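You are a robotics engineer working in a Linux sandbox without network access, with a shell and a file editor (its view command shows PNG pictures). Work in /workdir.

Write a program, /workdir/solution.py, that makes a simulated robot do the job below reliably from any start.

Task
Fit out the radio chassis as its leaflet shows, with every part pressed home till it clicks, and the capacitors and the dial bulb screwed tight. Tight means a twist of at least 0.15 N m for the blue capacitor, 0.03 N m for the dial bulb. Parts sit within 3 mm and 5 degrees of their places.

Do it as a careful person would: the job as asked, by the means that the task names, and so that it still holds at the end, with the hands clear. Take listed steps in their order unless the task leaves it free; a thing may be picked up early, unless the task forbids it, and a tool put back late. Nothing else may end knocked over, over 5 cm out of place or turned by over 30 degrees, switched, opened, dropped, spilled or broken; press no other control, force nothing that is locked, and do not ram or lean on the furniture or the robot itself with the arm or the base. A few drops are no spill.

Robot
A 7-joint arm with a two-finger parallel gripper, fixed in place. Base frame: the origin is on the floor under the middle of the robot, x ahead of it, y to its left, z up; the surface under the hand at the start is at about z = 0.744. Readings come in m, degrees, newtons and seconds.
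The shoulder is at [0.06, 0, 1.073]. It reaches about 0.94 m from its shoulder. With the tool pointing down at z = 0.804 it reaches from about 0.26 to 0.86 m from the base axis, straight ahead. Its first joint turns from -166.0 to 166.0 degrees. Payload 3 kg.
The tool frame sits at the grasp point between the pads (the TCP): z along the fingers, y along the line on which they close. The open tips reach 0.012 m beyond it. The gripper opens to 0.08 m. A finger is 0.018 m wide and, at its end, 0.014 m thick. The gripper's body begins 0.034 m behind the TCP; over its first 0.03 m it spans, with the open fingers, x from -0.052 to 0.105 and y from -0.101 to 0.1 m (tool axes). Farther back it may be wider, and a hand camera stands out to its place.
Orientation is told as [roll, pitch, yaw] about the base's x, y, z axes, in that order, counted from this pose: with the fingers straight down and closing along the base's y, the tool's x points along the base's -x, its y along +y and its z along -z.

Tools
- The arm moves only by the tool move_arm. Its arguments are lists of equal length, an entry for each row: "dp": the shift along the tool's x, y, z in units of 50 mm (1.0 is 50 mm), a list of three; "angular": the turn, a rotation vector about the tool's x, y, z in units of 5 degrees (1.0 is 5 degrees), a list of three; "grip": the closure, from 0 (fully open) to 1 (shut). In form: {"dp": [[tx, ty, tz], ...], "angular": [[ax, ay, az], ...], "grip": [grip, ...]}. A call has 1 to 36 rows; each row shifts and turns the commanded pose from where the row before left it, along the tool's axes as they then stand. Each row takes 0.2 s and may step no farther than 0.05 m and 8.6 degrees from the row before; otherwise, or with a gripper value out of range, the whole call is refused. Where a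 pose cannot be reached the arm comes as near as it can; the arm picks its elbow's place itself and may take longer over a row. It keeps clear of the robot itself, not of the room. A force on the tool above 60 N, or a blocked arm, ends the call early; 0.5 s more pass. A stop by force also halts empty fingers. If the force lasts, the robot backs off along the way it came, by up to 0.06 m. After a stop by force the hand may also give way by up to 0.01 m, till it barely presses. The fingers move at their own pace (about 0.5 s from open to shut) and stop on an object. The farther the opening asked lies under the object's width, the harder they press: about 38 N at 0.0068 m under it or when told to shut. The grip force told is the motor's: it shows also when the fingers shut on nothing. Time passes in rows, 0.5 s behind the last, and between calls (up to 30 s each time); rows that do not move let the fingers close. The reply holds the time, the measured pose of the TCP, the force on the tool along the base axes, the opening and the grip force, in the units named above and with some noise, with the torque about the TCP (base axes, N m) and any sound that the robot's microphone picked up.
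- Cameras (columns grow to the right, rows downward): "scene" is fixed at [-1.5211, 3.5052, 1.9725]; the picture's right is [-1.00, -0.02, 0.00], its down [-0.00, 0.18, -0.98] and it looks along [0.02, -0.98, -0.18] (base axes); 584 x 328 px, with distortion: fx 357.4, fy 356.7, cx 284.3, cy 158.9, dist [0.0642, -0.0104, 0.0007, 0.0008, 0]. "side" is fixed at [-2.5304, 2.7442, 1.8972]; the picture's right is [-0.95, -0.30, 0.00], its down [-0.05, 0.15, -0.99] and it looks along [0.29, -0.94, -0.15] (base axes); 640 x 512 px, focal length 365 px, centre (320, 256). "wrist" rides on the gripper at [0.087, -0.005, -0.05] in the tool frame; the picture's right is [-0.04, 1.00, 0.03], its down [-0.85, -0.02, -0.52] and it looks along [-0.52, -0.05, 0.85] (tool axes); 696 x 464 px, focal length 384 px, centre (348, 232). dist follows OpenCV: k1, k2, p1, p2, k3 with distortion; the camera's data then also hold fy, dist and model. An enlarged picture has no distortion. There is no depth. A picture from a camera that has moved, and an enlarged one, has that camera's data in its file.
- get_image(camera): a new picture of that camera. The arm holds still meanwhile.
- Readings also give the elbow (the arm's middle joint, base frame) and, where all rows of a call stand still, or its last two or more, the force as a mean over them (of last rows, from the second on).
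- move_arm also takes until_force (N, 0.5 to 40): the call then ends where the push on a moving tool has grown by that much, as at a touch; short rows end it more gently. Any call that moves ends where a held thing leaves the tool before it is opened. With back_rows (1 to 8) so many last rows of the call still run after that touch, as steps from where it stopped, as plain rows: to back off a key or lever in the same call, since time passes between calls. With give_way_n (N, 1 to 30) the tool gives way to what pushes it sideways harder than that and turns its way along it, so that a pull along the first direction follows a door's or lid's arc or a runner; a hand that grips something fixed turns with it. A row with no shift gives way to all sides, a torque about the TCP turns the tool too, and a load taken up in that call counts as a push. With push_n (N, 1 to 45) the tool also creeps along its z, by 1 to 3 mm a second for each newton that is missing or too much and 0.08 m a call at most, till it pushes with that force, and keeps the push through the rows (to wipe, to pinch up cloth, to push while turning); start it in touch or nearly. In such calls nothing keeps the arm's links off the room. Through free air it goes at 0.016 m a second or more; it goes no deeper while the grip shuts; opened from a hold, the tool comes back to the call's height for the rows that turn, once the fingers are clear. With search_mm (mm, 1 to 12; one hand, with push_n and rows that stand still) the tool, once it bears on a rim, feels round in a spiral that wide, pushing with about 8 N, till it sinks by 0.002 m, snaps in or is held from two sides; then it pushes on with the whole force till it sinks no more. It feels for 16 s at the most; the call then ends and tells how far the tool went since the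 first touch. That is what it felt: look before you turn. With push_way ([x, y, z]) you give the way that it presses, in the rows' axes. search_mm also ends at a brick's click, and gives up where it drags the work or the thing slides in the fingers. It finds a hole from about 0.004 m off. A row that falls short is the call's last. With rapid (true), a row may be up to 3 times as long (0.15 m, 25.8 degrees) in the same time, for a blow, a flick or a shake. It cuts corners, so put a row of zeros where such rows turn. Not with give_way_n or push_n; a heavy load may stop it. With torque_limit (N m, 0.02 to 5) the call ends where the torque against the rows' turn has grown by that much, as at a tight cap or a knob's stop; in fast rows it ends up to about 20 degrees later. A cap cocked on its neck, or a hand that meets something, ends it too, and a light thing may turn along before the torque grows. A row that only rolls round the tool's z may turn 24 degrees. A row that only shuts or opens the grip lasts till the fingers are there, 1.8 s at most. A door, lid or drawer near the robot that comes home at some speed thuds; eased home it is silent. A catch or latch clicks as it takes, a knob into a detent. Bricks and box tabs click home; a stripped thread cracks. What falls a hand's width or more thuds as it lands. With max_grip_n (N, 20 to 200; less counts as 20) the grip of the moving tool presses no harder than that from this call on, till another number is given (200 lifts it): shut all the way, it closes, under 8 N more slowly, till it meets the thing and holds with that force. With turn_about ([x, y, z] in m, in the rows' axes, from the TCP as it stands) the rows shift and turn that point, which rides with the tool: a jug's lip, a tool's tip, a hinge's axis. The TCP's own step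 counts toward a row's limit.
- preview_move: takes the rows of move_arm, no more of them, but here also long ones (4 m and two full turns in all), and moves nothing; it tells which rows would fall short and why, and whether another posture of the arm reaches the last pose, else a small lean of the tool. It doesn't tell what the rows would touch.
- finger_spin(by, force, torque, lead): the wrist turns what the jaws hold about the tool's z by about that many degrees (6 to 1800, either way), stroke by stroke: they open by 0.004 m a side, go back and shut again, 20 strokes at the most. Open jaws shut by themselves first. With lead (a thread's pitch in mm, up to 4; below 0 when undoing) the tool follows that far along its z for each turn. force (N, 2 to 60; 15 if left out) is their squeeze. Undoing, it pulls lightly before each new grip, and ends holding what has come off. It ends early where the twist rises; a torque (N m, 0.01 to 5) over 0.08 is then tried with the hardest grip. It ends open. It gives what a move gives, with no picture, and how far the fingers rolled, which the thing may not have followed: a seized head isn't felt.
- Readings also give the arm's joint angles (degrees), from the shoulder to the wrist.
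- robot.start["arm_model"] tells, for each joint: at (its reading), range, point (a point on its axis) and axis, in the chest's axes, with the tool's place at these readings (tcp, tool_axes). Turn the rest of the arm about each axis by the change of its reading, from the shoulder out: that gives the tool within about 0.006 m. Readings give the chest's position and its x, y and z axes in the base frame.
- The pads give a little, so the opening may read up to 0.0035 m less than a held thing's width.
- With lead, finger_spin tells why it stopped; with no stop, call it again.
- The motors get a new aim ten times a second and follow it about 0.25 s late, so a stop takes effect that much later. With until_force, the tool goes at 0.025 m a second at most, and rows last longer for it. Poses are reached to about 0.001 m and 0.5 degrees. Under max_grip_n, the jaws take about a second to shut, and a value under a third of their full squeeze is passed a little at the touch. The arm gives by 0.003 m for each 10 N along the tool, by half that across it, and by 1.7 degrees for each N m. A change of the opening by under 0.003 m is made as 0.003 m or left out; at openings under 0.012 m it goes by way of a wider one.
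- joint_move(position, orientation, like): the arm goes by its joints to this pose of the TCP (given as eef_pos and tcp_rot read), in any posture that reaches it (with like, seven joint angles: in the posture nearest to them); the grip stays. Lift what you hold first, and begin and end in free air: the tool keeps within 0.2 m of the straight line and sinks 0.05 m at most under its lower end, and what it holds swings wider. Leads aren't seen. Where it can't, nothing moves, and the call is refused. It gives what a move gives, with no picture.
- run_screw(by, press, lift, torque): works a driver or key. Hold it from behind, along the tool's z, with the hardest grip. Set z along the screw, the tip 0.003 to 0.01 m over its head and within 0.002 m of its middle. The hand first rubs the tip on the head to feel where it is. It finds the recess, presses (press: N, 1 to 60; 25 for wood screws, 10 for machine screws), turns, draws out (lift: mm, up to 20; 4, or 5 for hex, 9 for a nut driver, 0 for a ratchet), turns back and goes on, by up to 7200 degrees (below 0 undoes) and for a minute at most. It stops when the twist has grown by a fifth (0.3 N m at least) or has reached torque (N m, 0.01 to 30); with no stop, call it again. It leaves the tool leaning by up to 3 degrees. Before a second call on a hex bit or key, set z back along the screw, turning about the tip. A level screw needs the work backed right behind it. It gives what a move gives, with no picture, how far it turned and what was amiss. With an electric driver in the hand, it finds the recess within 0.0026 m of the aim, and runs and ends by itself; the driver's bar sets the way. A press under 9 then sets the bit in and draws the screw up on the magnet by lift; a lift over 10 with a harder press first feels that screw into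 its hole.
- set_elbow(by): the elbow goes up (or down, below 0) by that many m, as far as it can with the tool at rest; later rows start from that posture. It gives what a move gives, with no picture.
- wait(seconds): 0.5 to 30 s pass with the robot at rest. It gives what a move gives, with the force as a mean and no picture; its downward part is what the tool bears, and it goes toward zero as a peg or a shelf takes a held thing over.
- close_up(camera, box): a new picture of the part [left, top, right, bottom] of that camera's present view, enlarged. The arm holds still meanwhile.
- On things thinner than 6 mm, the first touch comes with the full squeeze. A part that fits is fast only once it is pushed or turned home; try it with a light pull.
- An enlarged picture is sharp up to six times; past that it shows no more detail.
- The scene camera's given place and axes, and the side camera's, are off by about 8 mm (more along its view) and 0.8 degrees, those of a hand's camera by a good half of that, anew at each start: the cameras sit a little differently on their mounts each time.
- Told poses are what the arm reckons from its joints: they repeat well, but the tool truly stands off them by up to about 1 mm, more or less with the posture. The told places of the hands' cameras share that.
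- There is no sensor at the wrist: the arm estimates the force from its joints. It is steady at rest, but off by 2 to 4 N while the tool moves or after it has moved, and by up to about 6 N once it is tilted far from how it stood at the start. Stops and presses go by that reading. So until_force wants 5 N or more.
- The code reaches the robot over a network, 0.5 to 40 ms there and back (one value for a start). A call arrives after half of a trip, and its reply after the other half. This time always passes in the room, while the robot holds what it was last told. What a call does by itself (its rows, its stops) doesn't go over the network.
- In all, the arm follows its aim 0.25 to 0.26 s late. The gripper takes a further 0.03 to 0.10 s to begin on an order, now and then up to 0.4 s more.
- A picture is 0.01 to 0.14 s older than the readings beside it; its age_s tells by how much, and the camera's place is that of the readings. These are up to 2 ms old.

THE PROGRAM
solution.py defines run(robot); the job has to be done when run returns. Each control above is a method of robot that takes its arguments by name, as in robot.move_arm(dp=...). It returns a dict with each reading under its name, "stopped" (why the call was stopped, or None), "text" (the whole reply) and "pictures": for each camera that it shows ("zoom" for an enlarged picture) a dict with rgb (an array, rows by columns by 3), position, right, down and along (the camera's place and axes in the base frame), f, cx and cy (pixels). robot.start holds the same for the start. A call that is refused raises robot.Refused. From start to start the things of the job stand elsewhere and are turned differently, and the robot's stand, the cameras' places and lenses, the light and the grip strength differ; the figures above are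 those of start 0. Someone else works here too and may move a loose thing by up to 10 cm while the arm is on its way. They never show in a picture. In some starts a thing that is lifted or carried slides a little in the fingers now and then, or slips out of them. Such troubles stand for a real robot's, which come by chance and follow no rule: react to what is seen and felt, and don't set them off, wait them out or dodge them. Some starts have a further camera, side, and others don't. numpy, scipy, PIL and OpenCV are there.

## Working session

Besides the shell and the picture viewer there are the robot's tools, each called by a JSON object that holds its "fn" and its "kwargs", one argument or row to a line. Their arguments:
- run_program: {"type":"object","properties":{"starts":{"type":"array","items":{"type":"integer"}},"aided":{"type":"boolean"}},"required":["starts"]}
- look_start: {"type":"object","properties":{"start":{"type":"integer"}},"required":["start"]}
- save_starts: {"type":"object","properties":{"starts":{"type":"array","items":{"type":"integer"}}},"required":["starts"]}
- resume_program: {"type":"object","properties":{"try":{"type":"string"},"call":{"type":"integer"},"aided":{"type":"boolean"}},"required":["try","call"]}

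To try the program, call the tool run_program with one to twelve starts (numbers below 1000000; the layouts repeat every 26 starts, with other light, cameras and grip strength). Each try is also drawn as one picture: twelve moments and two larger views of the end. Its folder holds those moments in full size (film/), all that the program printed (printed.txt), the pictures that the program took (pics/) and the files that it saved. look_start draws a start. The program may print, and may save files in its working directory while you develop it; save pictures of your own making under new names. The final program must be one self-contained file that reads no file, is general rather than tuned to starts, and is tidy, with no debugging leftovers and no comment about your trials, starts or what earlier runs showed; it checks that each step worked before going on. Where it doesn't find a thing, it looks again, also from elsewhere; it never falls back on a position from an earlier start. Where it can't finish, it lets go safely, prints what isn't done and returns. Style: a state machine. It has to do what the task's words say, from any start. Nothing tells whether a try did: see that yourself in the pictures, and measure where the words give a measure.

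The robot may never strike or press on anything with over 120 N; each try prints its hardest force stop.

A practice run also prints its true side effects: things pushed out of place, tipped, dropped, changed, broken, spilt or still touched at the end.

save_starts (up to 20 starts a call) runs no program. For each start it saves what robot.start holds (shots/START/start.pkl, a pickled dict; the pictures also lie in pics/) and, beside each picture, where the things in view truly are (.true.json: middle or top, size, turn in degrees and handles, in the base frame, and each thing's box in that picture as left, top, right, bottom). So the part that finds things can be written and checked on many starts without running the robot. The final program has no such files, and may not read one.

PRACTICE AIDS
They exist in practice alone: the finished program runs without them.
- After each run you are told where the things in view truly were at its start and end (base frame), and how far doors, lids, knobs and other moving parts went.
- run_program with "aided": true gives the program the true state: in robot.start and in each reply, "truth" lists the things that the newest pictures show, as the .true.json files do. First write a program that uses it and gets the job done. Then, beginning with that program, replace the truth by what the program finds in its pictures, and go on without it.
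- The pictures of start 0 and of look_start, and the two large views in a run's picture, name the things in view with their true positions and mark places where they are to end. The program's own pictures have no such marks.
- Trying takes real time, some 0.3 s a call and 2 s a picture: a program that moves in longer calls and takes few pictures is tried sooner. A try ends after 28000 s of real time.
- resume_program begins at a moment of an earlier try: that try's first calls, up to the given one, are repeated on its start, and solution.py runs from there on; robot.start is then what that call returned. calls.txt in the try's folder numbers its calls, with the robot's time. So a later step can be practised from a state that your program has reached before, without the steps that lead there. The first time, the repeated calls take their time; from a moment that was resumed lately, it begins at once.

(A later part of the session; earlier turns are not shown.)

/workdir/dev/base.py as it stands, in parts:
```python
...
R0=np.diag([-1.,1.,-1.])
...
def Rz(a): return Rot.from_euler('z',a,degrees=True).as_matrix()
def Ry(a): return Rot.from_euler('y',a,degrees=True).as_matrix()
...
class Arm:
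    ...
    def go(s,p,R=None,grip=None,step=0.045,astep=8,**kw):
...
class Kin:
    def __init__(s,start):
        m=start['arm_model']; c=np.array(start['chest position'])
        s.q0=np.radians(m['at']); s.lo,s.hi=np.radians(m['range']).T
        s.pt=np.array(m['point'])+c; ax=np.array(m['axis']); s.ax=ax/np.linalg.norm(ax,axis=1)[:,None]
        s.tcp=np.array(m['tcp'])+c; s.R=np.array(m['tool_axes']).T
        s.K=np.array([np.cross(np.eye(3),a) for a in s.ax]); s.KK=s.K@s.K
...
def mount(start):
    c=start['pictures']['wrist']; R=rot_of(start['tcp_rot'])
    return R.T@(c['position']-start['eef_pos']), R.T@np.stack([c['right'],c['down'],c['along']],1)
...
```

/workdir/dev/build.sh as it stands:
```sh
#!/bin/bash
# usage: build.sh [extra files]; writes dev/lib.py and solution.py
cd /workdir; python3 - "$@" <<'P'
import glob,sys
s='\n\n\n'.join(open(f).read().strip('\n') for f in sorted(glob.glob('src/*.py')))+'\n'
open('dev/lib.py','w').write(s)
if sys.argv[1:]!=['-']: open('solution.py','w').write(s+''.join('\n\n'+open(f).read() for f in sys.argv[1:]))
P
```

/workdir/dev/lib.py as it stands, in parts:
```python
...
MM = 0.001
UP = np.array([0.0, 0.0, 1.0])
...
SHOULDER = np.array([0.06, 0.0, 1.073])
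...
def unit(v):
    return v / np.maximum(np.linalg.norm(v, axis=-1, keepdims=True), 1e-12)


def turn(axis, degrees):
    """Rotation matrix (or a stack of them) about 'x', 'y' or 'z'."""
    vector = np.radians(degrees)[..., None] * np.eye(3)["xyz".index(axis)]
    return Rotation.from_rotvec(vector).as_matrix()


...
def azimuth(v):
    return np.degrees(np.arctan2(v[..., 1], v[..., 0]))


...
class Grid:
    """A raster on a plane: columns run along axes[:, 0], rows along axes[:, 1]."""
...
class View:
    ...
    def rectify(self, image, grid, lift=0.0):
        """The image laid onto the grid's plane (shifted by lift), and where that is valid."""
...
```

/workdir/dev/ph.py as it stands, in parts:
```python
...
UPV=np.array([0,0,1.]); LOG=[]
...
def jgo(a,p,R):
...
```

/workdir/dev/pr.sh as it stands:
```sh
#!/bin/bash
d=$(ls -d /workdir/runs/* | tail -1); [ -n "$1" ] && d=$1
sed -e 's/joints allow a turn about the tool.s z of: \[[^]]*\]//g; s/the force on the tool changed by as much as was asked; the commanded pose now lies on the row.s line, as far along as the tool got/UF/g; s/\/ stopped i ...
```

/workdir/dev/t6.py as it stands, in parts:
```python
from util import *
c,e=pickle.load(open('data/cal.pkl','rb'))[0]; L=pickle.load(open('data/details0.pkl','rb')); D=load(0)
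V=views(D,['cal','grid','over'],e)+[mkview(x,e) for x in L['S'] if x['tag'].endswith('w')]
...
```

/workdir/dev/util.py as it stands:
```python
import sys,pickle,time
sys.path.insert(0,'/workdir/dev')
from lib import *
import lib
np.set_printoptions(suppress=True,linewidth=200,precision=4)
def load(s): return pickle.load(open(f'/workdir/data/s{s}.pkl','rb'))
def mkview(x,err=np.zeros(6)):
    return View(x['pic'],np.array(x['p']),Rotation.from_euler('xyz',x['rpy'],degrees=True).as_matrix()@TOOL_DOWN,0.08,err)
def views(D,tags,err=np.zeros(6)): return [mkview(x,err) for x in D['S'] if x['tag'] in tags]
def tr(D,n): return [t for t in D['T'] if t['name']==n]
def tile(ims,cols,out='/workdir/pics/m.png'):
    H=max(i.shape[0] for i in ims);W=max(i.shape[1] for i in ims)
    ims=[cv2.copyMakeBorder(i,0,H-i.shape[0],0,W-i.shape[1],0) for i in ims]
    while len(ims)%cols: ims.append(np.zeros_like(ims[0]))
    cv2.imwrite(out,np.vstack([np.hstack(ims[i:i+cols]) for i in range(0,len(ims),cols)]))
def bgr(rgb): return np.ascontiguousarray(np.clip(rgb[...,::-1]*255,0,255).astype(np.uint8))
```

{"fn": "run_program", "kwargs": {
  "starts": [0],
  "aided": true
}}

```text
start 0: the program crashed; ended at 152 s after 125 calls; force stops 0; side effects: valve red is still touched; picture: runs/016_start0/film.png
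truly, at the start (base frame, m): radio chassis middle [0.62, -0.012, 0.793], turned -87.0 degrees; gold valve middle [0.763, 0.106, 0.76], turned -32.0 degrees; grey valve middle [0.785, 0.258, 0.76], turned -124.0 degrees; screening can middle [0.841, -0.391, 0.76], turned -166.0 degrees; screening can middle [0.796, -0.159, 0.76], turned 119.0 degrees; screening can middle [0.808, -0.281, 0.76], turned -112.0 degrees; blue capacitor middle [0.595, -0.441, 0.758], turned 78.0 degrees; blue capacitor middle [0.468, -0.083, 0.758], turned -139.0 degrees; dial bulb middle [0.439, -0.382, 0.751], turned 152.0 degrees; white fuse middle [0.664, -0.266, 0.772], turned 95.0 degrees; black aerial rod middle [0.715, -0.262, 0.772], turned 95.0 degrees; parts holder middle [0.613, -0.27, 0.759], turned -85.0 degrees
truly, at the end (base frame, m): radio chassis middle [0.62, -0.012, 0.793], turned -87.0 degrees; red valve middle [0.507, -0.302, 0.831], turned 93.0 degrees; grey valve middle [0.785, 0.258, 0.76], turned -124.0 degrees; blue capacitor middle [0.595, -0.441, 0.758], turned 78.0 degrees; dial bulb middle [0.439, -0.382, 0.751], turned 152.0 degrees; white fuse middle [0.664, -0.266, 0.772], turned 95.0 degrees; parts holder middle [0.613, -0.27, 0.759], turned -85.0 degrees
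  left red valve [0.4, -0.22, 0.76] 86 159.0 [0.739, 0.78]
down [ 0.4002 -0.224   0.7613] [  0.1  45.  -90.1] F [0.5, -0.6, 0.5] T [0.02, 0.04, 0.13] w 0.0493 0.0 | None | 
close [ 0.4001 -0.224   0.7612] [  0.1  45.  -90.2] F [0.5, -0.7, 0.5] T [0.02, 0.03, 0.12] w 0.0294 37.8 | None | mean force: [0.53, -0.63, 0.55]
lift [ 0.3996 -0.2236  0.9212] [ -0.1  45.  -90.2] F [1.1, -0.5, 0.4] T [-0.04, 0.08, 0.15] w 0.0294 37.9 | None | 
    held red valve [0.4, -0.22, 0.92] 86 159.0 [0.899, 0.94]
    over red valve [0.4, -0.221, 0.793] 8 99.0 [0.75, 0.837]
set [ 0.3999 -0.2191  0.793 ] [  0.1 -48.  -90. ] F [-0.7, 1.2, 2.3] T [-0.09, -0.07, 0.04] w 0.0294 37.6 | stopped in row 6: the force on the tool changed by as much as was asked; the commanded pose now lies on the row's line, as far along as the tool got | stopped in row 6: the force on the tool changed by as much as was asked; the commanded pose now lies on the row's line, as far along as the tool got
open [ 0.3999 -0.2191  0.793 ] [  0.1 -48.  -90. ] F [-0.7, 1.2, 2.2] T [-0.07, -0.07, 0.05] w 0.0494 0.1 | None | mean force: [-0.72, 1.25, 2.21]
    stood red valve [0.397, -0.225, 0.785] 0 99.0 [0.744, 0.826]
    top red valve [0.397, -0.225, 0.785] 0 99.0 [0.744, 0.826]
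close [ 0.3997 -0.22    0.8094] [  0.1   0.  -90.1] F [1.0, 0.7, 2.2] T [-0.16, -0.05, -0.05] w 0.0246 38.3 | None | mean force: [0.95, 0.69, 2.27]
Traceback (most recent call last):
  File "solution.py", line 163, in run
    carry(a,cw(-12.2,64,58),-90,69); say('in',a.go(a.cp-0.02*UPV,step=0.001,until_force=6)); pic(a,'in'); push(a); leave(a,33)
    ~~~~~^^^^^^^^^^^^^^^^^^^^^^^^^^
  File "solution.py", line 119, in carry
    jgo(a,p+0.09*UPV,Rz(yaw)@R0); a.go(p+0.004*UPV); pic(a,'hover')
    ~~~^^^^^^^^^^^^^^^^^^^^^^^^^
  File "solution.py", line 138, in jgo
    d=a.take(a.r.joint_move(position=list(map(float,t)),orientation=rpy_of(Ri).tolist(),like=np.degrees(qi).tolist()))
             ~~~~~~~~~~~~~~^^^^^^^^^^^^^^^^^^^^^^^^^^^^^^^^^^^^^^^^^^^^^^^^^^^^^^^^^^^^^^^^^^^^^^^^^^^^^^^^^^^^^^^^^^
Refused: it found no way there; nothing moved
```

```bash
cd /workdir && dev/pr.sh | sed 's/mean force: [^]]*\]//; s/T \[[^]]*\]//' | grep -v "^down\|^lift\|^open" | cut -c1-200; mkdir -p data/hand; cp runs/016_start0/log.pkl data/hand/a.pkl; cp runs/012_start0/log.pkl data/hand/b.pkl; cp runs/015_start52/log.pkl data/hand/c52.pkl
cat > dev/p5.py <<'P'
def run(robot):
    a=Arm(robot); print('mount',mount(robot.start)[0]); out=[]
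    for t in (0,-45):
        p=np.array([0.40,-0.22,0.82]); jgo(a,p+0.08*UPV,Rz(270)@Ry(t)@R0); a.go(p); a.go(p-0.08*UPV,step=0.0025,until_force=6); out.append(a.p[2])
    print('RES',out[1]-out[0]+0.0129)
P
cat dev/base.py dev/ph.py dev/p5.py > solution.py
```

```text
close [0.5235 0.1949 0.7955] [0.  0.  0.1] F [0.3, 0.5, 1.6]  w 0.0182 38.0 | None | 
    hover small glass valve [0.566, -0.135, 0.83] 0 8.0 [0.801, 0.858]
in [ 0.5651 -0.1345  0.8402] [ 0.1  0.1 -0.1] F [0.5, 1.6, 5.0]  w 0.0182 37.8 | stopped in row 10: UF | stopped in row 10: UF
    in small glass valve [0.566, -0.135, 0.825] 0 8.0 [0.797, 0.853]
push10 [ 0.565  -0.1349  0.8392] [ 0.1  0.3 -0.2] F [-3.1, 1.6, 10.4]  w 0.0182 38.0 | None | 
push18 [ 0.5648 -0.1348  0.8331] [ 0.1  0.3 -0.2] F [-2.1, 1.6, 9.5]  w 0.0182 38.0 | None |  / heard: snap
    left small glass valve [0.565, -0.135, 0.818] 1 8.0 [0.79, 0.846]
close [ 0.8083 -0.2815  0.7618] [ 0.  0. 68.] F [0.8, 0.7, 0.9]  w 0.0296 38.1 | None | 
    held screening can [0.808, -0.282, 0.921] 90 -21.0 [0.906, 0.937]
    left screening can [0.386, -0.221, 0.76] 90 -180.0 [0.739, 0.781]
close [ 0.4004 -0.2385  0.7608] [  0.   40.1 -89.9] F [0.1, 0.2, 0.1]  w 0.0301 37.9 | None | 
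    held screening can [0.399, -0.218, 0.919] 90 1.0 [0.897, 0.941]
    over screening can [0.399, -0.22, 0.785] 1 50.0 [0.753, 0.817]
set [ 0.3997 -0.2192  0.7967] [  0.1 -49.8 -90.1] F [0.6, 1.3, 0.9]  w 0.0301 37.9 | stopped in row 7: UF | stopped in row 7: UF
    stood screening can [0.399, -0.22, 0.776] 0 50.0 [0.744, 0.808]
    top screening can [0.399, -0.22, 0.776] 0 50.0 [0.744, 0.808]
close [ 0.3999 -0.2198  0.7947] [ -0.1  -0.3 -90. ] F [1.1, -0.5, 0.2]  w 0.0298 38.1 | None | 
    hover small glass valve [0.565, -0.135, 0.818] 1 8.0 [0.79, 0.846]
    hover screening can [0.565, -0.135, 0.886] 1 135.0 [0.854, 0.919]
in [ 0.5654 -0.1348  0.8475] [ 0.2 -0.1 -0.2] F [1.6, 1.0, 1.3]  w 0.0298 38.1 | stopped in row 25: UF | stopped in row 25: UF
    in screening can [0.565, -0.135, 0.829] 0 135.0 [0.797, 0.861]
push10 [ 0.5657 -0.1351  0.8385] [ 0.2 -0.1 -0.2] F [1.0, 0.8, 0.9]  w 0.0298 37.6 | None | 
push18 [ 0.5654 -0.1348  0.8371] [ 0.1  0.1 -0.2] F [-4.6, 2.5, 18.0]  w 0.0298 38.3 | None |  / heard: snap
    left small glass valve [0.565, -0.135, 0.818] 1 8.0 [0.79, 0.846]
    left screening can [0.565, -0.135, 0.819] 0 135.0 [0.787, 0.851]
close [0.4516 0.0675 0.7612] [  0.    0.  -81.9] F [1.5, 0.9, 1.7]  w 0.0293 38.0 | None | 
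    held red valve [0.453, 0.067, 0.92] 86 167.0 [0.9, 0.941]
    left red valve [0.4, -0.22, 0.76] 86 159.0 [0.739, 0.78]
close [ 0.4001 -0.224   0.7612] [  0.1  45.  -90.2] F [0.5, -0.7, 0.5]  w 0.0294 37.8 | None | 
    held red valve [0.4, -0.22, 0.92] 86 159.0 [0.899, 0.94]
    over red valve [0.4, -0.221, 0.793] 8 99.0 [0.75, 0.837]
set [ 0.3999 -0.2191  0.793 ] [  0.1 -48.  -90. ] F [-0.7, 1.2, 2.3]  w 0.0294 37.6 | stopped in row 6: UF | stopped in row 6: UF
    stood red valve [0.397, -0.225, 0.785] 0 99.0 [0.744, 0.826]
    top red valve [0.397, -0.225, 0.785] 0 99.0 [0.744, 0.826]
close [ 0.3997 -0.22    0.8094] [  0.1   0.  -90.1] F [1.0, 0.7, 2.2]  w 0.0246 38.3 | None | 
Traceback (most recent call last):
  File "solution.py", line 163, in run
    carry(a,cw(-12.2,64,58),-90,69); say('in',a.go(a.cp-0.02*UPV,step=0.001,until_force=6)); pic(a,'in'); push(a); leave(a,33)
    ~~~~~^^^^^^^^^^^^^^^^^^^^^^^^^^
  File "solution.py", line 119, in carry
    jgo(a,p+0.09*UPV,Rz(yaw)@R0); a.go(p+0.004*UPV); pic(a,'hover')
    ~~~^^^^^^^^^^^^^^^^^^^^^^^^^
  File "solution.py", line 138, in jgo
    d=a.take(a.r.joint_move(position=list(map(float,t)),orientation=rpy_of(Ri).tolist(),like=np.degrees(qi).tolist()))
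             ~~~~~~~~~~~~~~^^^^^^^^^^^^^^^^^^^^^^^^^^^^^^^^^^^^^^^^^^^^^^^^^^^^^^^^^^^^^^^^^^^^^^^^^^^^^^^^^^^^^^^^^^
Refused: it found no way there; nothing moved
```

{"fn": "run_program", "kwargs": {
  "starts": [26,52,78,104],
  "aided": true
}}

```text
start 26: the program crashed; ended at 11 s after 5 calls; force stops 1, the hardest at 133 N; side effects: none; picture: runs/017_start26/film.png
truly, at the start (base frame, m): radio chassis middle [0.62, -0.012, 0.793], turned -87.0 degrees; red valve middle [0.452, 0.068, 0.76], turned 167.0 degrees; gold valve middle [0.762, 0.104, 0.76], turned -32.0 degrees; grey valve middle [0.785, 0.256, 0.76], turned -124.0 degrees; screening can middle [0.841, -0.391, 0.76], turned -166.0 degrees; screening can middle [0.796, -0.159, 0.76], turned 119.0 degrees; screening can middle [0.808, -0.281, 0.76], turned -112.0 degrees; copper coil middle [0.76, 0.012, 0.76], turned 158.0 degrees; blue capacitor middle [0.595, -0.441, 0.758], turned 78.0 degrees; blue capacitor middle [0.468, -0.083, 0.758], turned -139.0 degrees; dial bulb middle [0.439, -0.382, 0.751], turned 152.0 degrees; white fuse middle [0.664, -0.266, 0.772], turned 95.0 degrees; black aerial rod middle [0.715, -0.262, 0.772], turned 95.0 degrees; parts holder middle [0.613, -0.27, 0.759], turned -85.0 degrees
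truly, at the end (base frame, m): radio chassis middle [0.62, -0.012, 0.793], turned -87.0 degrees; gold valve middle [0.762, 0.104, 0.76], turned -32.0 degrees; grey valve middle [0.785, 0.256, 0.76], turned -124.0 degrees; screening can middle [0.841, -0.391, 0.76], turned -166.0 degrees; screening can middle [0.808, -0.281, 0.76], turned -112.0 degrees; blue capacitor middle [0.468, -0.083, 0.758], turned -139.0 degrees; parts holder middle [0.613, -0.27, 0.759], turned -85.0 degrees
mount [ 0.0894  0.0003 -0.0454]
Traceback (most recent call last):
  File "solution.py", line 151, in run
    p=np.array([0.40,-0.22,0.82]); jgo(a,p+0.08*UPV,Rz(270)@Ry(t)@R0); a.go(p); a.go(p-0.08*UPV,step=0.0025,until_force=6); out.append(a.p[2])
                                   ~~~^^^^^^^^^^^^^^^^^^^^^^^^^^^^^^^
  File "solution.py", line 139, in jgo
    assert not d['stopped'],d['text']
           ^^^^^^^^^^^^^^^^
AssertionError: clock: 11.3
eef_pos: [0.3993, -0.2167, 0.7592]
tcp_rot: [0.7, -2.2, -92.0]
ft_force: [2.1, -0.1, 2.1]
wrist_torque: [-0.03, 0.36, -0.02]
grip_width: 0.08
finger_force: 0.0
joint angles: [-18.8, 21.7, -8.6, 152.9, 19.0, 4.4, 46.3]
elbow: [0.2381, -0.074, 1.3361]
chest position: [-0.0004, -0.0, 1.073]
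chest axes: [[1.0, 0.0002, 0.0006], [-0.0002, 1.0, 0.0], [-0.0006, 0.0, 1.0]]
stops so far: 1, the hardest at 133 N
stopped: the force on the tool passed its limit at 133 N (the readings are from after the stop); the commanded pose is now the measured one

start 52: the program crashed; ended at 11 s after 5 calls; force stops 1, the hardest at 78 N; side effects: none; picture: runs/017_start52/film.png
truly, at the start (base frame, m): radio chassis middle [0.62, -0.012, 0.793], turned -87.0 degrees; red valve middle [0.451, 0.068, 0.76], turned 167.0 degrees; gold valve middle [0.763, 0.105, 0.76], turned -32.0 degrees; grey valve middle [0.785, 0.257, 0.76], turned -124.0 degrees; small glass valve middle [0.524, 0.195, 0.78], turned 4.0 degrees; screening can middle [0.841, -0.391, 0.76], turned -166.0 degrees; screening can middle [0.796, -0.159, 0.76], turned 119.0 degrees; screening can middle [0.808, -0.281, 0.76], turned -112.0 degrees; copper coil middle [0.76, 0.012, 0.76], turned 158.0 degrees; blue capacitor middle [0.595, -0.441, 0.758], turned 78.0 degrees; blue capacitor middle [0.468, -0.083, 0.758], turned -139.0 degrees; dial bulb middle [0.439, -0.382, 0.751], turned 152.0 degrees; white fuse middle [0.664, -0.266, 0.772], turned 95.0 degrees; black aerial rod middle [0.715, -0.262, 0.772], turned 95.0 degrees; parts holder middle [0.613, -0.27, 0.759], turned -85.0 degrees
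truly, at the end (base frame, m): radio chassis middle [0.62, -0.012, 0.793], turned -87.0 degrees; grey valve middle [0.785, 0.257, 0.76], turned -124.0 degrees; parts holder middle [0.613, -0.27, 0.759], turned -85.0 degrees
mount [ 0.09168838  0.00194012 -0.04854005]
Traceback (most recent call last):
  File "solution.py", line 151, in run
    p=np.array([0.40,-0.22,0.82]); jgo(a,p+0.08*UPV,Rz(270)@Ry(t)@R0); a.go(p); a.go(p-0.08*UPV,step=0.0025,until_force=6); out.append(a.p[2])
                                   ~~~^^^^^^^^^^^^^^^^^^^^^^^^^^^^^^^
  File "solution.py", line 139, in jgo
    assert not d['stopped'],d['text']
           ^^^^^^^^^^^^^^^^
AssertionError: clock: 11.4
eef_pos: [0.3993, -0.2185, 0.7594]
tcp_rot: [1.1, -2.0, -92.0]
ft_force: [3.1, -1.1, 2.0]
wrist_torque: [0.12, 0.25, -0.07]
grip_width: 0.08
finger_force: 0.1
joint angles: [-22.3, 21.6, -6.3, 153.1, 15.1, 3.7, 48.8]
elbow: [0.2351, -0.0811, 1.3369]
chest position: [-0.0004, -0.0001, 1.073]
chest axes: [[1.0, 0.0002, 0.0004], [-0.0002, 1.0, 0.0001], [-0.0004, -0.0001, 1.0]]
stops so far: 1, the hardest at 78 N
stopped: the force on the tool passed its limit at 78 N (the readings are from after the stop); the commanded pose is now the measured one

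start 78: the program crashed; ended at 11 s after 5 calls; force stops 1, the hardest at 103 N; side effects: none; picture: runs/017_start78/film.png
truly, at the start (base frame, m): radio chassis middle [0.62, -0.012, 0.793], turned -87.0 degrees; red valve middle [0.452, 0.067, 0.76], turned 167.0 degrees; grey valve middle [0.786, 0.258, 0.76], turned -124.0 degrees; small glass valve middle [0.524, 0.195, 0.78], turned 4.0 degrees; small glass valve middle [0.467, 0.314, 0.754], turned 96.0 degrees; small glass valve middle [0.542, 0.326, 0.754], turned 120.0 degrees; screening can middle [0.841, -0.391, 0.76], turned -166.0 degrees; screening can middle [0.808, -0.281, 0.76], turned -112.0 degrees; copper coil middle [0.332, 0.068, 0.76], turned -97.0 degrees; copper coil middle [0.76, 0.012, 0.76], turned 158.0 degrees; blue capacitor middle [0.468, -0.083, 0.758], turned -139.0 degrees; white fuse middle [0.664, -0.266, 0.772], turned 95.0 degrees; black aerial rod middle [0.715, -0.262, 0.772], turned 95.0 degrees; valve holder middle [0.624, 0.226, 0.752], turned -88.0 degrees; letter e block middle [0.472, 0.4, 0.756], turned -130.0 degrees; letter b block middle [0.603, 0.363, 0.756], turned -95.0 degrees
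truly, at the end (base frame, m): radio chassis middle [0.62, -0.012, 0.793], turned -87.0 degrees; grey valve middle [0.786, 0.258, 0.76], turned -124.0 degrees; parts holder middle [0.613, -0.27, 0.759], turned -85.0 degrees
mount [ 0.089  -0.0008 -0.0494]
Traceback (most recent call last):
  File "solution.py", line 151, in run
    p=np.array([0.40,-0.22,0.82]); jgo(a,p+0.08*UPV,Rz(270)@Ry(t)@R0); a.go(p); a.go(p-0.08*UPV,step=0.0025,until_force=6); out.append(a.p[2])
                                   ~~~^^^^^^^^^^^^^^^^^^^^^^^^^^^^^^^
  File "solution.py", line 139, in jgo
    assert not d['stopped'],d['text']
           ^^^^^^^^^^^^^^^^
AssertionError: clock: 11.1
eef_pos: [0.3973, -0.2158, 0.7583]
tcp_rot: [0.5, -2.7, -92.4]
ft_force: [-0.5, -0.1, -3.1]
wrist_torque: [0.01, 0.07, -0.1]
grip_width: 0.0799
finger_force: 0.1
joint angles: [-21.7, 21.4, -7.5, 153.8, 9.4, 3.3, 54.4]
elbow: [0.234, -0.081, 1.3372]
chest position: [0.0008, -0.0001, 1.0731]
chest axes: [[1.0, 0.0001, -0.0006], [-0.0001, 1.0, 0.0001], [0.0006, -0.0001, 1.0]]
stops so far: 1, the hardest at 103 N
stopped: the force on the tool passed its limit at 103 N (the readings are from after the stop); the commanded pose is now the measured one

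start 104: the program crashed; ended at 12 s after 5 calls; force stops 1, the hardest at 105 N; side effects: none; picture: runs/017_start104/film.png
truly, at the start (base frame, m): radio chassis middle [0.62, -0.012, 0.793], turned -87.0 degrees; red valve middle [0.452, 0.067, 0.76], turned 167.0 degrees; gold valve middle [0.763, 0.106, 0.76], turned -32.0 degrees; grey valve middle [0.786, 0.258, 0.76], turned -124.0 degrees; screening can middle [0.841, -0.391, 0.76], turned -166.0 degrees; screening can middle [0.796, -0.159, 0.76], turned 119.0 degrees; screening can middle [0.808, -0.281, 0.76], turned -112.0 degrees; copper coil middle [0.76, 0.012, 0.76], turned 158.0 degrees; blue capacitor middle [0.595, -0.441, 0.758], turned 78.0 degrees; blue capacitor middle [0.468, -0.083, 0.758], turned -139.0 degrees; dial bulb middle [0.439, -0.382, 0.751], turned 152.0 degrees; white fuse middle [0.664, -0.266, 0.772], turned 95.0 degrees; black aerial rod middle [0.715, -0.262, 0.772], turned 95.0 degrees; parts holder middle [0.613, -0.27, 0.759], turned -85.0 degrees
truly, at the end (base frame, m): radio chassis middle [0.62, -0.012, 0.793], turned -87.0 degrees; grey valve middle [0.786, 0.258, 0.76], turned -124.0 degrees; parts holder middle [0.613, -0.27, 0.759], turned -85.0 degrees
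mount [ 0.08677963  0.005      -0.04554861]
Traceback (most recent call last):
  File "solution.py", line 151, in run
    p=np.array([0.40,-0.22,0.82]); jgo(a,p+0.08*UPV,Rz(270)@Ry(t)@R0); a.go(p); a.go(p-0.08*UPV,step=0.0025,until_force=6); out.append(a.p[2])
                                   ~~~^^^^^^^^^^^^^^^^^^^^^^^^^^^^^^^
  File "solution.py", line 139, in jgo
    assert not d['stopped'],d['text']
           ^^^^^^^^^^^^^^^^
AssertionError: clock: 11.8
eef_pos: [0.3972, -0.2173, 0.76]
tcp_rot: [0.4, -2.3, -91.9]
ft_force: [-0.3, -1.4, 2.3]
wrist_torque: [0.03, -0.02, -0.11]
grip_width: 0.08
finger_force: 0.0
joint angles: [-18.7, 21.6, -9.1, 153.0, 17.4, 4.6, 47.4]
elbow: [0.238, -0.074, 1.3369]
chest position: [-0.0013, 0.0003, 1.0728]
chest axes: [[1.0, 0.0001, 0.0011], [-0.0001, 1.0, -0.0003], [-0.0011, 0.0003, 1.0]]
stops so far: 1, the hardest at 105 N
stopped: the force on the tool passed its limit at 105 N (the readings are from after the stop); the commanded pose is now the measured one
```

```bash
cd /workdir
sed -i 's/out.append(a.p\[2\])/out.append(a.p[2]); a.go(p+0.1*UPV)/; s/Rz(270)/Rz(80)/' dev/p5.py; cat dev/base.py dev/ph.py dev/p5.py > solution.py
```

```text
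(no output)
```

{"fn": "run_program", "kwargs": {
  "starts": [26,52,104],
  "aided": true
}}

```text
start 26: the program ran to its end; ended at 22 s after 10 calls; force stops 0; side effects: none; picture: runs/018_start26/film.png
truly, at the start (base frame, m): radio chassis middle [0.62, -0.012, 0.793], turned -87.0 degrees; red valve middle [0.452, 0.068, 0.76], turned 167.0 degrees; gold valve middle [0.762, 0.104, 0.76], turned -32.0 degrees; grey valve middle [0.785, 0.256, 0.76], turned -124.0 degrees; screening can middle [0.841, -0.391, 0.76], turned -166.0 degrees; screening can middle [0.796, -0.159, 0.76], turned 119.0 degrees; screening can middle [0.808, -0.281, 0.76], turned -112.0 degrees; copper coil middle [0.76, 0.012, 0.76], turned 158.0 degrees; blue capacitor middle [0.595, -0.441, 0.758], turned 78.0 degrees; blue capacitor middle [0.468, -0.083, 0.758], turned -139.0 degrees; dial bulb middle [0.439, -0.382, 0.751], turned 152.0 degrees; white fuse middle [0.664, -0.266, 0.772], turned 95.0 degrees; black aerial rod middle [0.715, -0.262, 0.772], turned 95.0 degrees; parts holder middle [0.613, -0.27, 0.759], turned -85.0 degrees
truly, at the end (base frame, m): radio chassis middle [0.62, -0.012, 0.793], turned -87.0 degrees; red valve middle [0.452, 0.068, 0.76], turned 167.0 degrees; gold valve middle [0.762, 0.104, 0.76], turned -32.0 degrees; grey valve middle [0.785, 0.256, 0.76], turned -124.0 degrees; small glass valve middle [0.524, 0.195, 0.78], turned 4.0 degrees; small glass valve middle [0.467, 0.314, 0.754], turned 96.0 degrees; small glass valve middle [0.542, 0.326, 0.754], turned 120.0 degrees; screening can middle [0.841, -0.391, 0.76], turned -166.0 degrees; screening can middle [0.808, -0.281, 0.76], turned -112.0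 degrees; copper coil middle [0.332, 0.068, 0.76], turned -97.0 degrees; blue capacitor middle [0.468, -0.083, 0.758], turned -139.0 degrees; parts holder middle [0.613, -0.27, 0.759], turned -85.0 degrees
mount [ 0.0894  0.0003 -0.0454]
RES 0.03359999999999994

start 52: the program ran to its end; ended at 21 s after 10 calls; force stops 0; side effects: none; picture: runs/018_start52/film.png
truly, at the start (base frame, m): radio chassis middle [0.62, -0.012, 0.793], turned -87.0 degrees; red valve middle [0.451, 0.068, 0.76], turned 167.0 degrees; gold valve middle [0.763, 0.105, 0.76], turned -32.0 degrees; grey valve middle [0.785, 0.257, 0.76], turned -124.0 degrees; small glass valve middle [0.524, 0.195, 0.78], turned 4.0 degrees; screening can middle [0.841, -0.391, 0.76], turned -166.0 degrees; screening can middle [0.796, -0.159, 0.76], turned 119.0 degrees; screening can middle [0.808, -0.281, 0.76], turned -112.0 degrees; copper coil middle [0.76, 0.012, 0.76], turned 158.0 degrees; blue capacitor middle [0.595, -0.441, 0.758], turned 78.0 degrees; blue capacitor middle [0.468, -0.083, 0.758], turned -139.0 degrees; dial bulb middle [0.439, -0.382, 0.751], turned 152.0 degrees; white fuse middle [0.664, -0.266, 0.772], turned 95.0 degrees; black aerial rod middle [0.715, -0.262, 0.772], turned 95.0 degrees; parts holder middle [0.613, -0.27, 0.759], turned -85.0 degrees
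truly, at the end (base frame, m): radio chassis middle [0.62, -0.012, 0.793], turned -87.0 degrees; red valve middle [0.451, 0.068, 0.76], turned 167.0 degrees; grey valve middle [0.785, 0.257, 0.76], turned -124.0 degrees; small glass valve middle [0.524, 0.195, 0.78], turned 4.0 degrees; small glass valve middle [0.467, 0.314, 0.754], turned 96.0 degrees; small glass valve middle [0.542, 0.326, 0.754], turned 120.0 degrees; copper coil middle [0.332, 0.068, 0.76], turned -97.0 degrees; blue capacitor middle [0.468, -0.083, 0.758], turned -139.0 degrees; parts holder middle [0.613, -0.27, 0.759], turned -85.0 degrees
mount [ 0.09168838  0.00194012 -0.04854005]
RES 0.03300000000000001

start 104: the program ran to its end; ended at 20 s after 9 calls; force stops 0; side effects: none; picture: runs/018_start104/film.png
truly, at the start (base frame, m): radio chassis middle [0.62, -0.012, 0.793], turned -87.0 degrees; red valve middle [0.452, 0.067, 0.76], turned 167.0 degrees; gold valve middle [0.763, 0.106, 0.76], turned -32.0 degrees; grey valve middle [0.786, 0.258, 0.76], turned -124.0 degrees; screening can middle [0.841, -0.391, 0.76], turned -166.0 degrees; screening can middle [0.796, -0.159, 0.76], turned 119.0 degrees; screening can middle [0.808, -0.281, 0.76], turned -112.0 degrees; copper coil middle [0.76, 0.012, 0.76], turned 158.0 degrees; blue capacitor middle [0.595, -0.441, 0.758], turned 78.0 degrees; blue capacitor middle [0.468, -0.083, 0.758], turned -139.0 degrees; dial bulb middle [0.439, -0.382, 0.751], turned 152.0 degrees; white fuse middle [0.664, -0.266, 0.772], turned 95.0 degrees; black aerial rod middle [0.715, -0.262, 0.772], turned 95.0 degrees; parts holder middle [0.613, -0.27, 0.759], turned -85.0 degrees
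truly, at the end (base frame, m): radio chassis middle [0.62, -0.012, 0.793], turned -87.0 degrees; red valve middle [0.452, 0.067, 0.76], turned 167.0 degrees; grey valve middle [0.786, 0.258, 0.76], turned -124.0 degrees; small glass valve middle [0.524, 0.195, 0.78], turned 4.0 degrees; small glass valve middle [0.467, 0.314, 0.754], turned 96.0 degrees; small glass valve middle [0.542, 0.326, 0.754], turned 120.0 degrees; copper coil middle [0.332, 0.068, 0.76], turned -97.0 degrees; copper coil middle [0.76, 0.012, 0.76], turned 158.0 degrees; blue capacitor middle [0.468, -0.083, 0.758], turned -139.0 degrees; parts holder middle [0.613, -0.27, 0.759], turned -85.0 degrees
mount [ 0.08677963  0.005      -0.04554861]
RES 0.033500000000000064
```

```bash
cd /workdir && cat > dev/t8.py <<'P'
from util import *
cal=pickle.load(open('data/cal.pkl','rb')); ims=[]
for s in (1,2,3,4,5,7,9,11,13,15,16,17):
    D=load(s); c,e=cal[s]; V=views(D,['over'],e); b=azimuth(c.origin-SHOULDER)
    g=Grid(UP*c.origin[2],turn('z',b-90),(-0.95,0.95),(0.0,1.4),0.004); acc=0;n=0
    for v in V:
        w,m=v.rectify(v.rgb,g); acc=acc+w*m[...,None]; n=n+m
    im=bgr(acc/np.maximum(n,1)[...,None]*1.2)[::-1].copy(); cv2.putText(im,str(s),(5,20),0,0.7,(255,255,255),2); ims.append(im)
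tile(ims,4)
print(D['start']['arm_model'])
P
python3 dev/t8.py
```

```text
{'at': [21.9, -23.58, 2.18, 151.77, 1.09, 51.76, 23.13], 'range': [[-164.0, 164.0], [-99.0, 99.0], [-164.0, 164.0], [6.0, 174.0], [-164.0, 164.0], [-33.0, 179.0], [-209.0, 119.0]], 'point': [[0.06, 0.0, 0.0], [0.06, 0.0, 0.0], [-0.0573, -0.0472, 0.2896], [0.0116, -0.0161, 0.3226], [0.3352, 0.1245, 0.15], [0.3352, 0.1245, 0.15], [0.4162, 0.1592, 0.043]], 'axis': [[0.0, 0.0, 1.0], [-0.373, 0.9278, 0.0], [-0.3712, -0.1492, 0.9165], [-0.4051, 0.9142, -0.0152], [0.7223, 0.3097, -0.6184], [-0.3944, 0.9189, -0.0003], [0.0008, 0.0, -1.0]], 'slides': [False, False, False, False, False, False, False], 'tcp': [0.4163, 0.1592, -0.057], 'tool_axes': [[-1.0, -0.0018, -0.0008], [-0.0018, 1.0, 0.0], [0.0008, 0.0, -1.0]]}
```

View /workdir/pics/m.png

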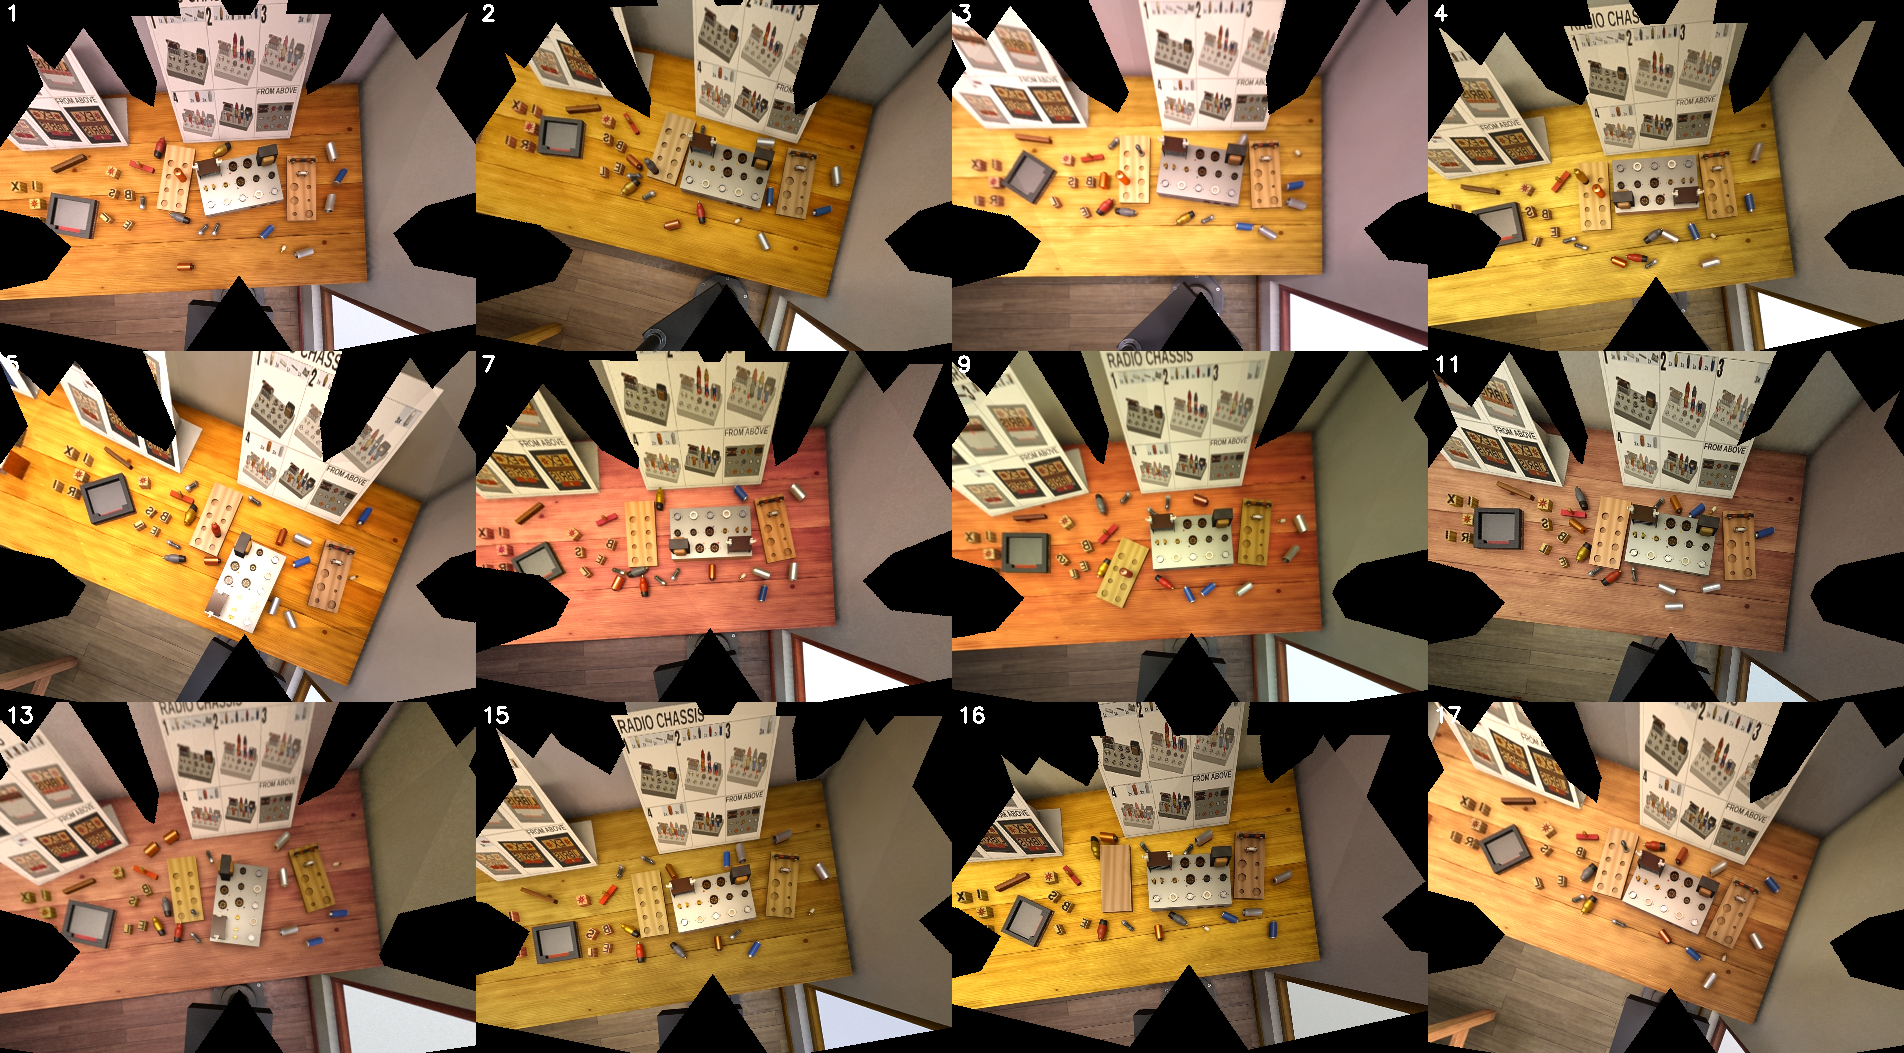

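```bash
cd /workdir
cat > src/30_parts.py <<'P'
# ---------------------------------------------------------------- the parts
# Every part is round: its profile lists (height over the foot, radius) in design mm, band by band.

def big_valve(colour):
    return [("black", (0, 11), (2, 12.8), (11, 12.8), (11, 14.3), (21, 14.3)),
            (colour, (41, 16.5), (52, 16.5), (65, 11.5), (73, 11.5), (78, 8), (80, 4)),
            ("brass", (87, 4))]


PROFILES = {
    "dial bulb": [("brass", (0, 3.4), (1.3, 4.8), (13, 4.8)), ("cream", (16, 6.8), (28, 6.8), (31, 5.3), (34, 2))],
    "fuse": [("silver", (0, 5), (9, 5)), ("cream", (29, 5)), ("silver", (38, 5))],
    "aerial rod": [("black", (0, 5), (20, 5)), ("copper", (36, 5)), ("black", (64, 5)),
                   ("copper", (80, 5)), ("black", (100, 5))],
    "red valve": big_valve("red"),
    "gold valve": big_valve("gold"),
    "grey valve": big_valve("grey"),
    "capacitor": [("silver", (0, 6.5), (1.8, 8), (9, 8)), ("blue", (9, 13.9), (69, 13.9)), ("silver", (72, 12))],
    "glass valve": [("silver", (0, 9), (1.8, 10.4), (12, 10.4)), ("glass", (50, 10.4), (55, 5), (58, 2), (60, 1))],
    "coil": [("black", (0, 7.2), (2, 8.8), (9, 8.8)), ("copper", (9, 16), (61, 16), (64, 13))],
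    "screening can": [("silver", (0, 16.5), (66, 16.5), (68, 14.5))],
}


class Kind:
    """The shape of one kind of part in metres, with heights counted from its middle."""

    def __init__(self, name, scale):
        self.name, self.mm = name, MM * scale
        corners = [(colour, *corner) for colour, *band in PROFILES[name] for corner in band]
        corners = [(corners[0][0], 0, 0)] + corners + [(*corners[-1][:2], 0)]
        self.colours = np.array([c[0] for c in corners[1:]])
        self.length = corners[-1][1] * self.mm
        self.profile = np.array([c[1:] for c in corners]) * self.mm - [self.length / 2, 0]
        self.radius = self.profile[:, 1].max()
        self.normals = unit(np.diff(self.profile, axis=0))[:, ::-1] * [-1, 1]
        self.spacing = self.length / 40 + self.radius / 10
        self.sample_edges()

    def sample_edges(self):
        """Places along the flanks and around the rims where an edge may show."""
        run = np.append(0, np.cumsum(np.linalg.norm(np.diff(self.profile, axis=0), axis=1)))
        at = np.arange(self.spacing / 2, run[-1], self.spacing)
        face = np.searchsorted(run, at) - 1
        at, self.flank_face = (a[self.normals[face, 1] > 0.1] for a in (at, face))
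        self.flank = np.stack([np.interp(at, run, p) for p in self.profile.T], 1)
        counts = (2 * np.pi * self.profile[:, 1] / self.spacing).astype(int)
        self.rim_corner = np.repeat(np.arange(len(counts)), counts)
        self.rim_angle = np.concatenate([2 * np.pi * (np.arange(n) + 0.5) / max(n, 1) for n in counts])

    def radius_at(self, heights):
        return np.interp(heights, *self.profile.T, left=0, right=0)


@dataclass(eq=False)
class Part:
    """A part at a pose; its axis points from the foot to the top."""
    kind: Kind
    centre: np.ndarray
    axis: np.ndarray
    score: float = 0.0

    def at(self, heights):
        return self.centre + np.multiply.outer(heights, self.axis)

    def frame(self, toward=UP):
        """Columns: the axis, a direction across, and the direction off the axis nearest to toward."""
        across = unit(np.cross(toward + [1e-6, 2e-6, 0], self.axis))
        return np.column_stack([self.axis, across, np.cross(self.axis, across)])

    def outline(self, eye):
        """Points and tangents of the edges that show from the eye."""
        kind, frame = self.kind, self.frame(eye - self.centre)
        local_eye = (eye - self.centre) @ frame

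        def facing_limit(face, place):
            normal = kind.normals[face]
            return ((normal * place).sum(1) - normal[:, 0] * local_eye[0]) / (normal[:, 1] * local_eye[2] + 1e-9)

        limit = facing_limit(kind.flank_face, kind.flank)
        grazed = np.abs(limit) < 1
        corner = kind.rim_corner
        lower, upper = (np.cos(kind.rim_angle) > facing_limit(f, kind.profile[corner]) for f in (corner - 1, corner))
        shows = (lower ^ upper) | (lower & (kind.colours[corner - 1] != kind.colours[corner]))
        points = [revolve(kind.profile[corner[shows]], kind.rim_angle[shows])]
        tangents = [np.cross([1, 0, 0], points[0])]
        for angle in (np.arccos(limit[grazed]), -np.arccos(limit[grazed])):
            points.append(revolve(kind.flank[grazed], angle))
            tangents.append(revolve(kind.normals[kind.flank_face[grazed], ::-1] * [1, -1], angle))
        points, tangents = np.concatenate(points), unit(np.concatenate(tangents))
        ray = points + np.geomspace(0.002, 0.05, 8)[:, None, None] * unit(local_eye - points)
        free = (np.hypot(ray[..., 1], ray[..., 2]) > kind.radius_at(ray[..., 0]) - 0.2 * MM).all(0)
        return self.centre + points[free] @ frame.T, tangents[free] @ frame.T


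def revolve(places, angles):
    """Points at (height, radius) places, turned about the first axis away from the third."""
    height, radius = np.moveaxis(places, -1, 0)
    return np.stack(np.broadcast_arrays(height, radius * np.sin(angles), radius * np.cos(angles)), -1)
P
dev/build.sh -; cat > dev/t9.py <<'P'
from util import *
c,e=pickle.load(open('data/cal0.pkl','rb'))
ims=[]
for f,names in (('a',('valve','can')),('b',('coil','capac'))):
    for x in pickle.load(open(f'data/hand/{f}.pkl','rb')):
        if x['tag'] in('held','hover','top') and f=='a': ims.append(cv2.resize(np.ascontiguousarray(x['pic']['rgb'][...,::-1])[100:,200:580],None,fx=1,fy=1))
for x in pickle.load(open(f'data/hand/c52.pkl','rb'))[:12]:
    if x['tag'] in('held','hover','top'): ims.append(np.ascontiguousarray(x['pic']['rgb'][...,::-1])[100:,160:540])
tile(ims,5)
P
python3 dev/t9.py
```

```text
(no output)
```

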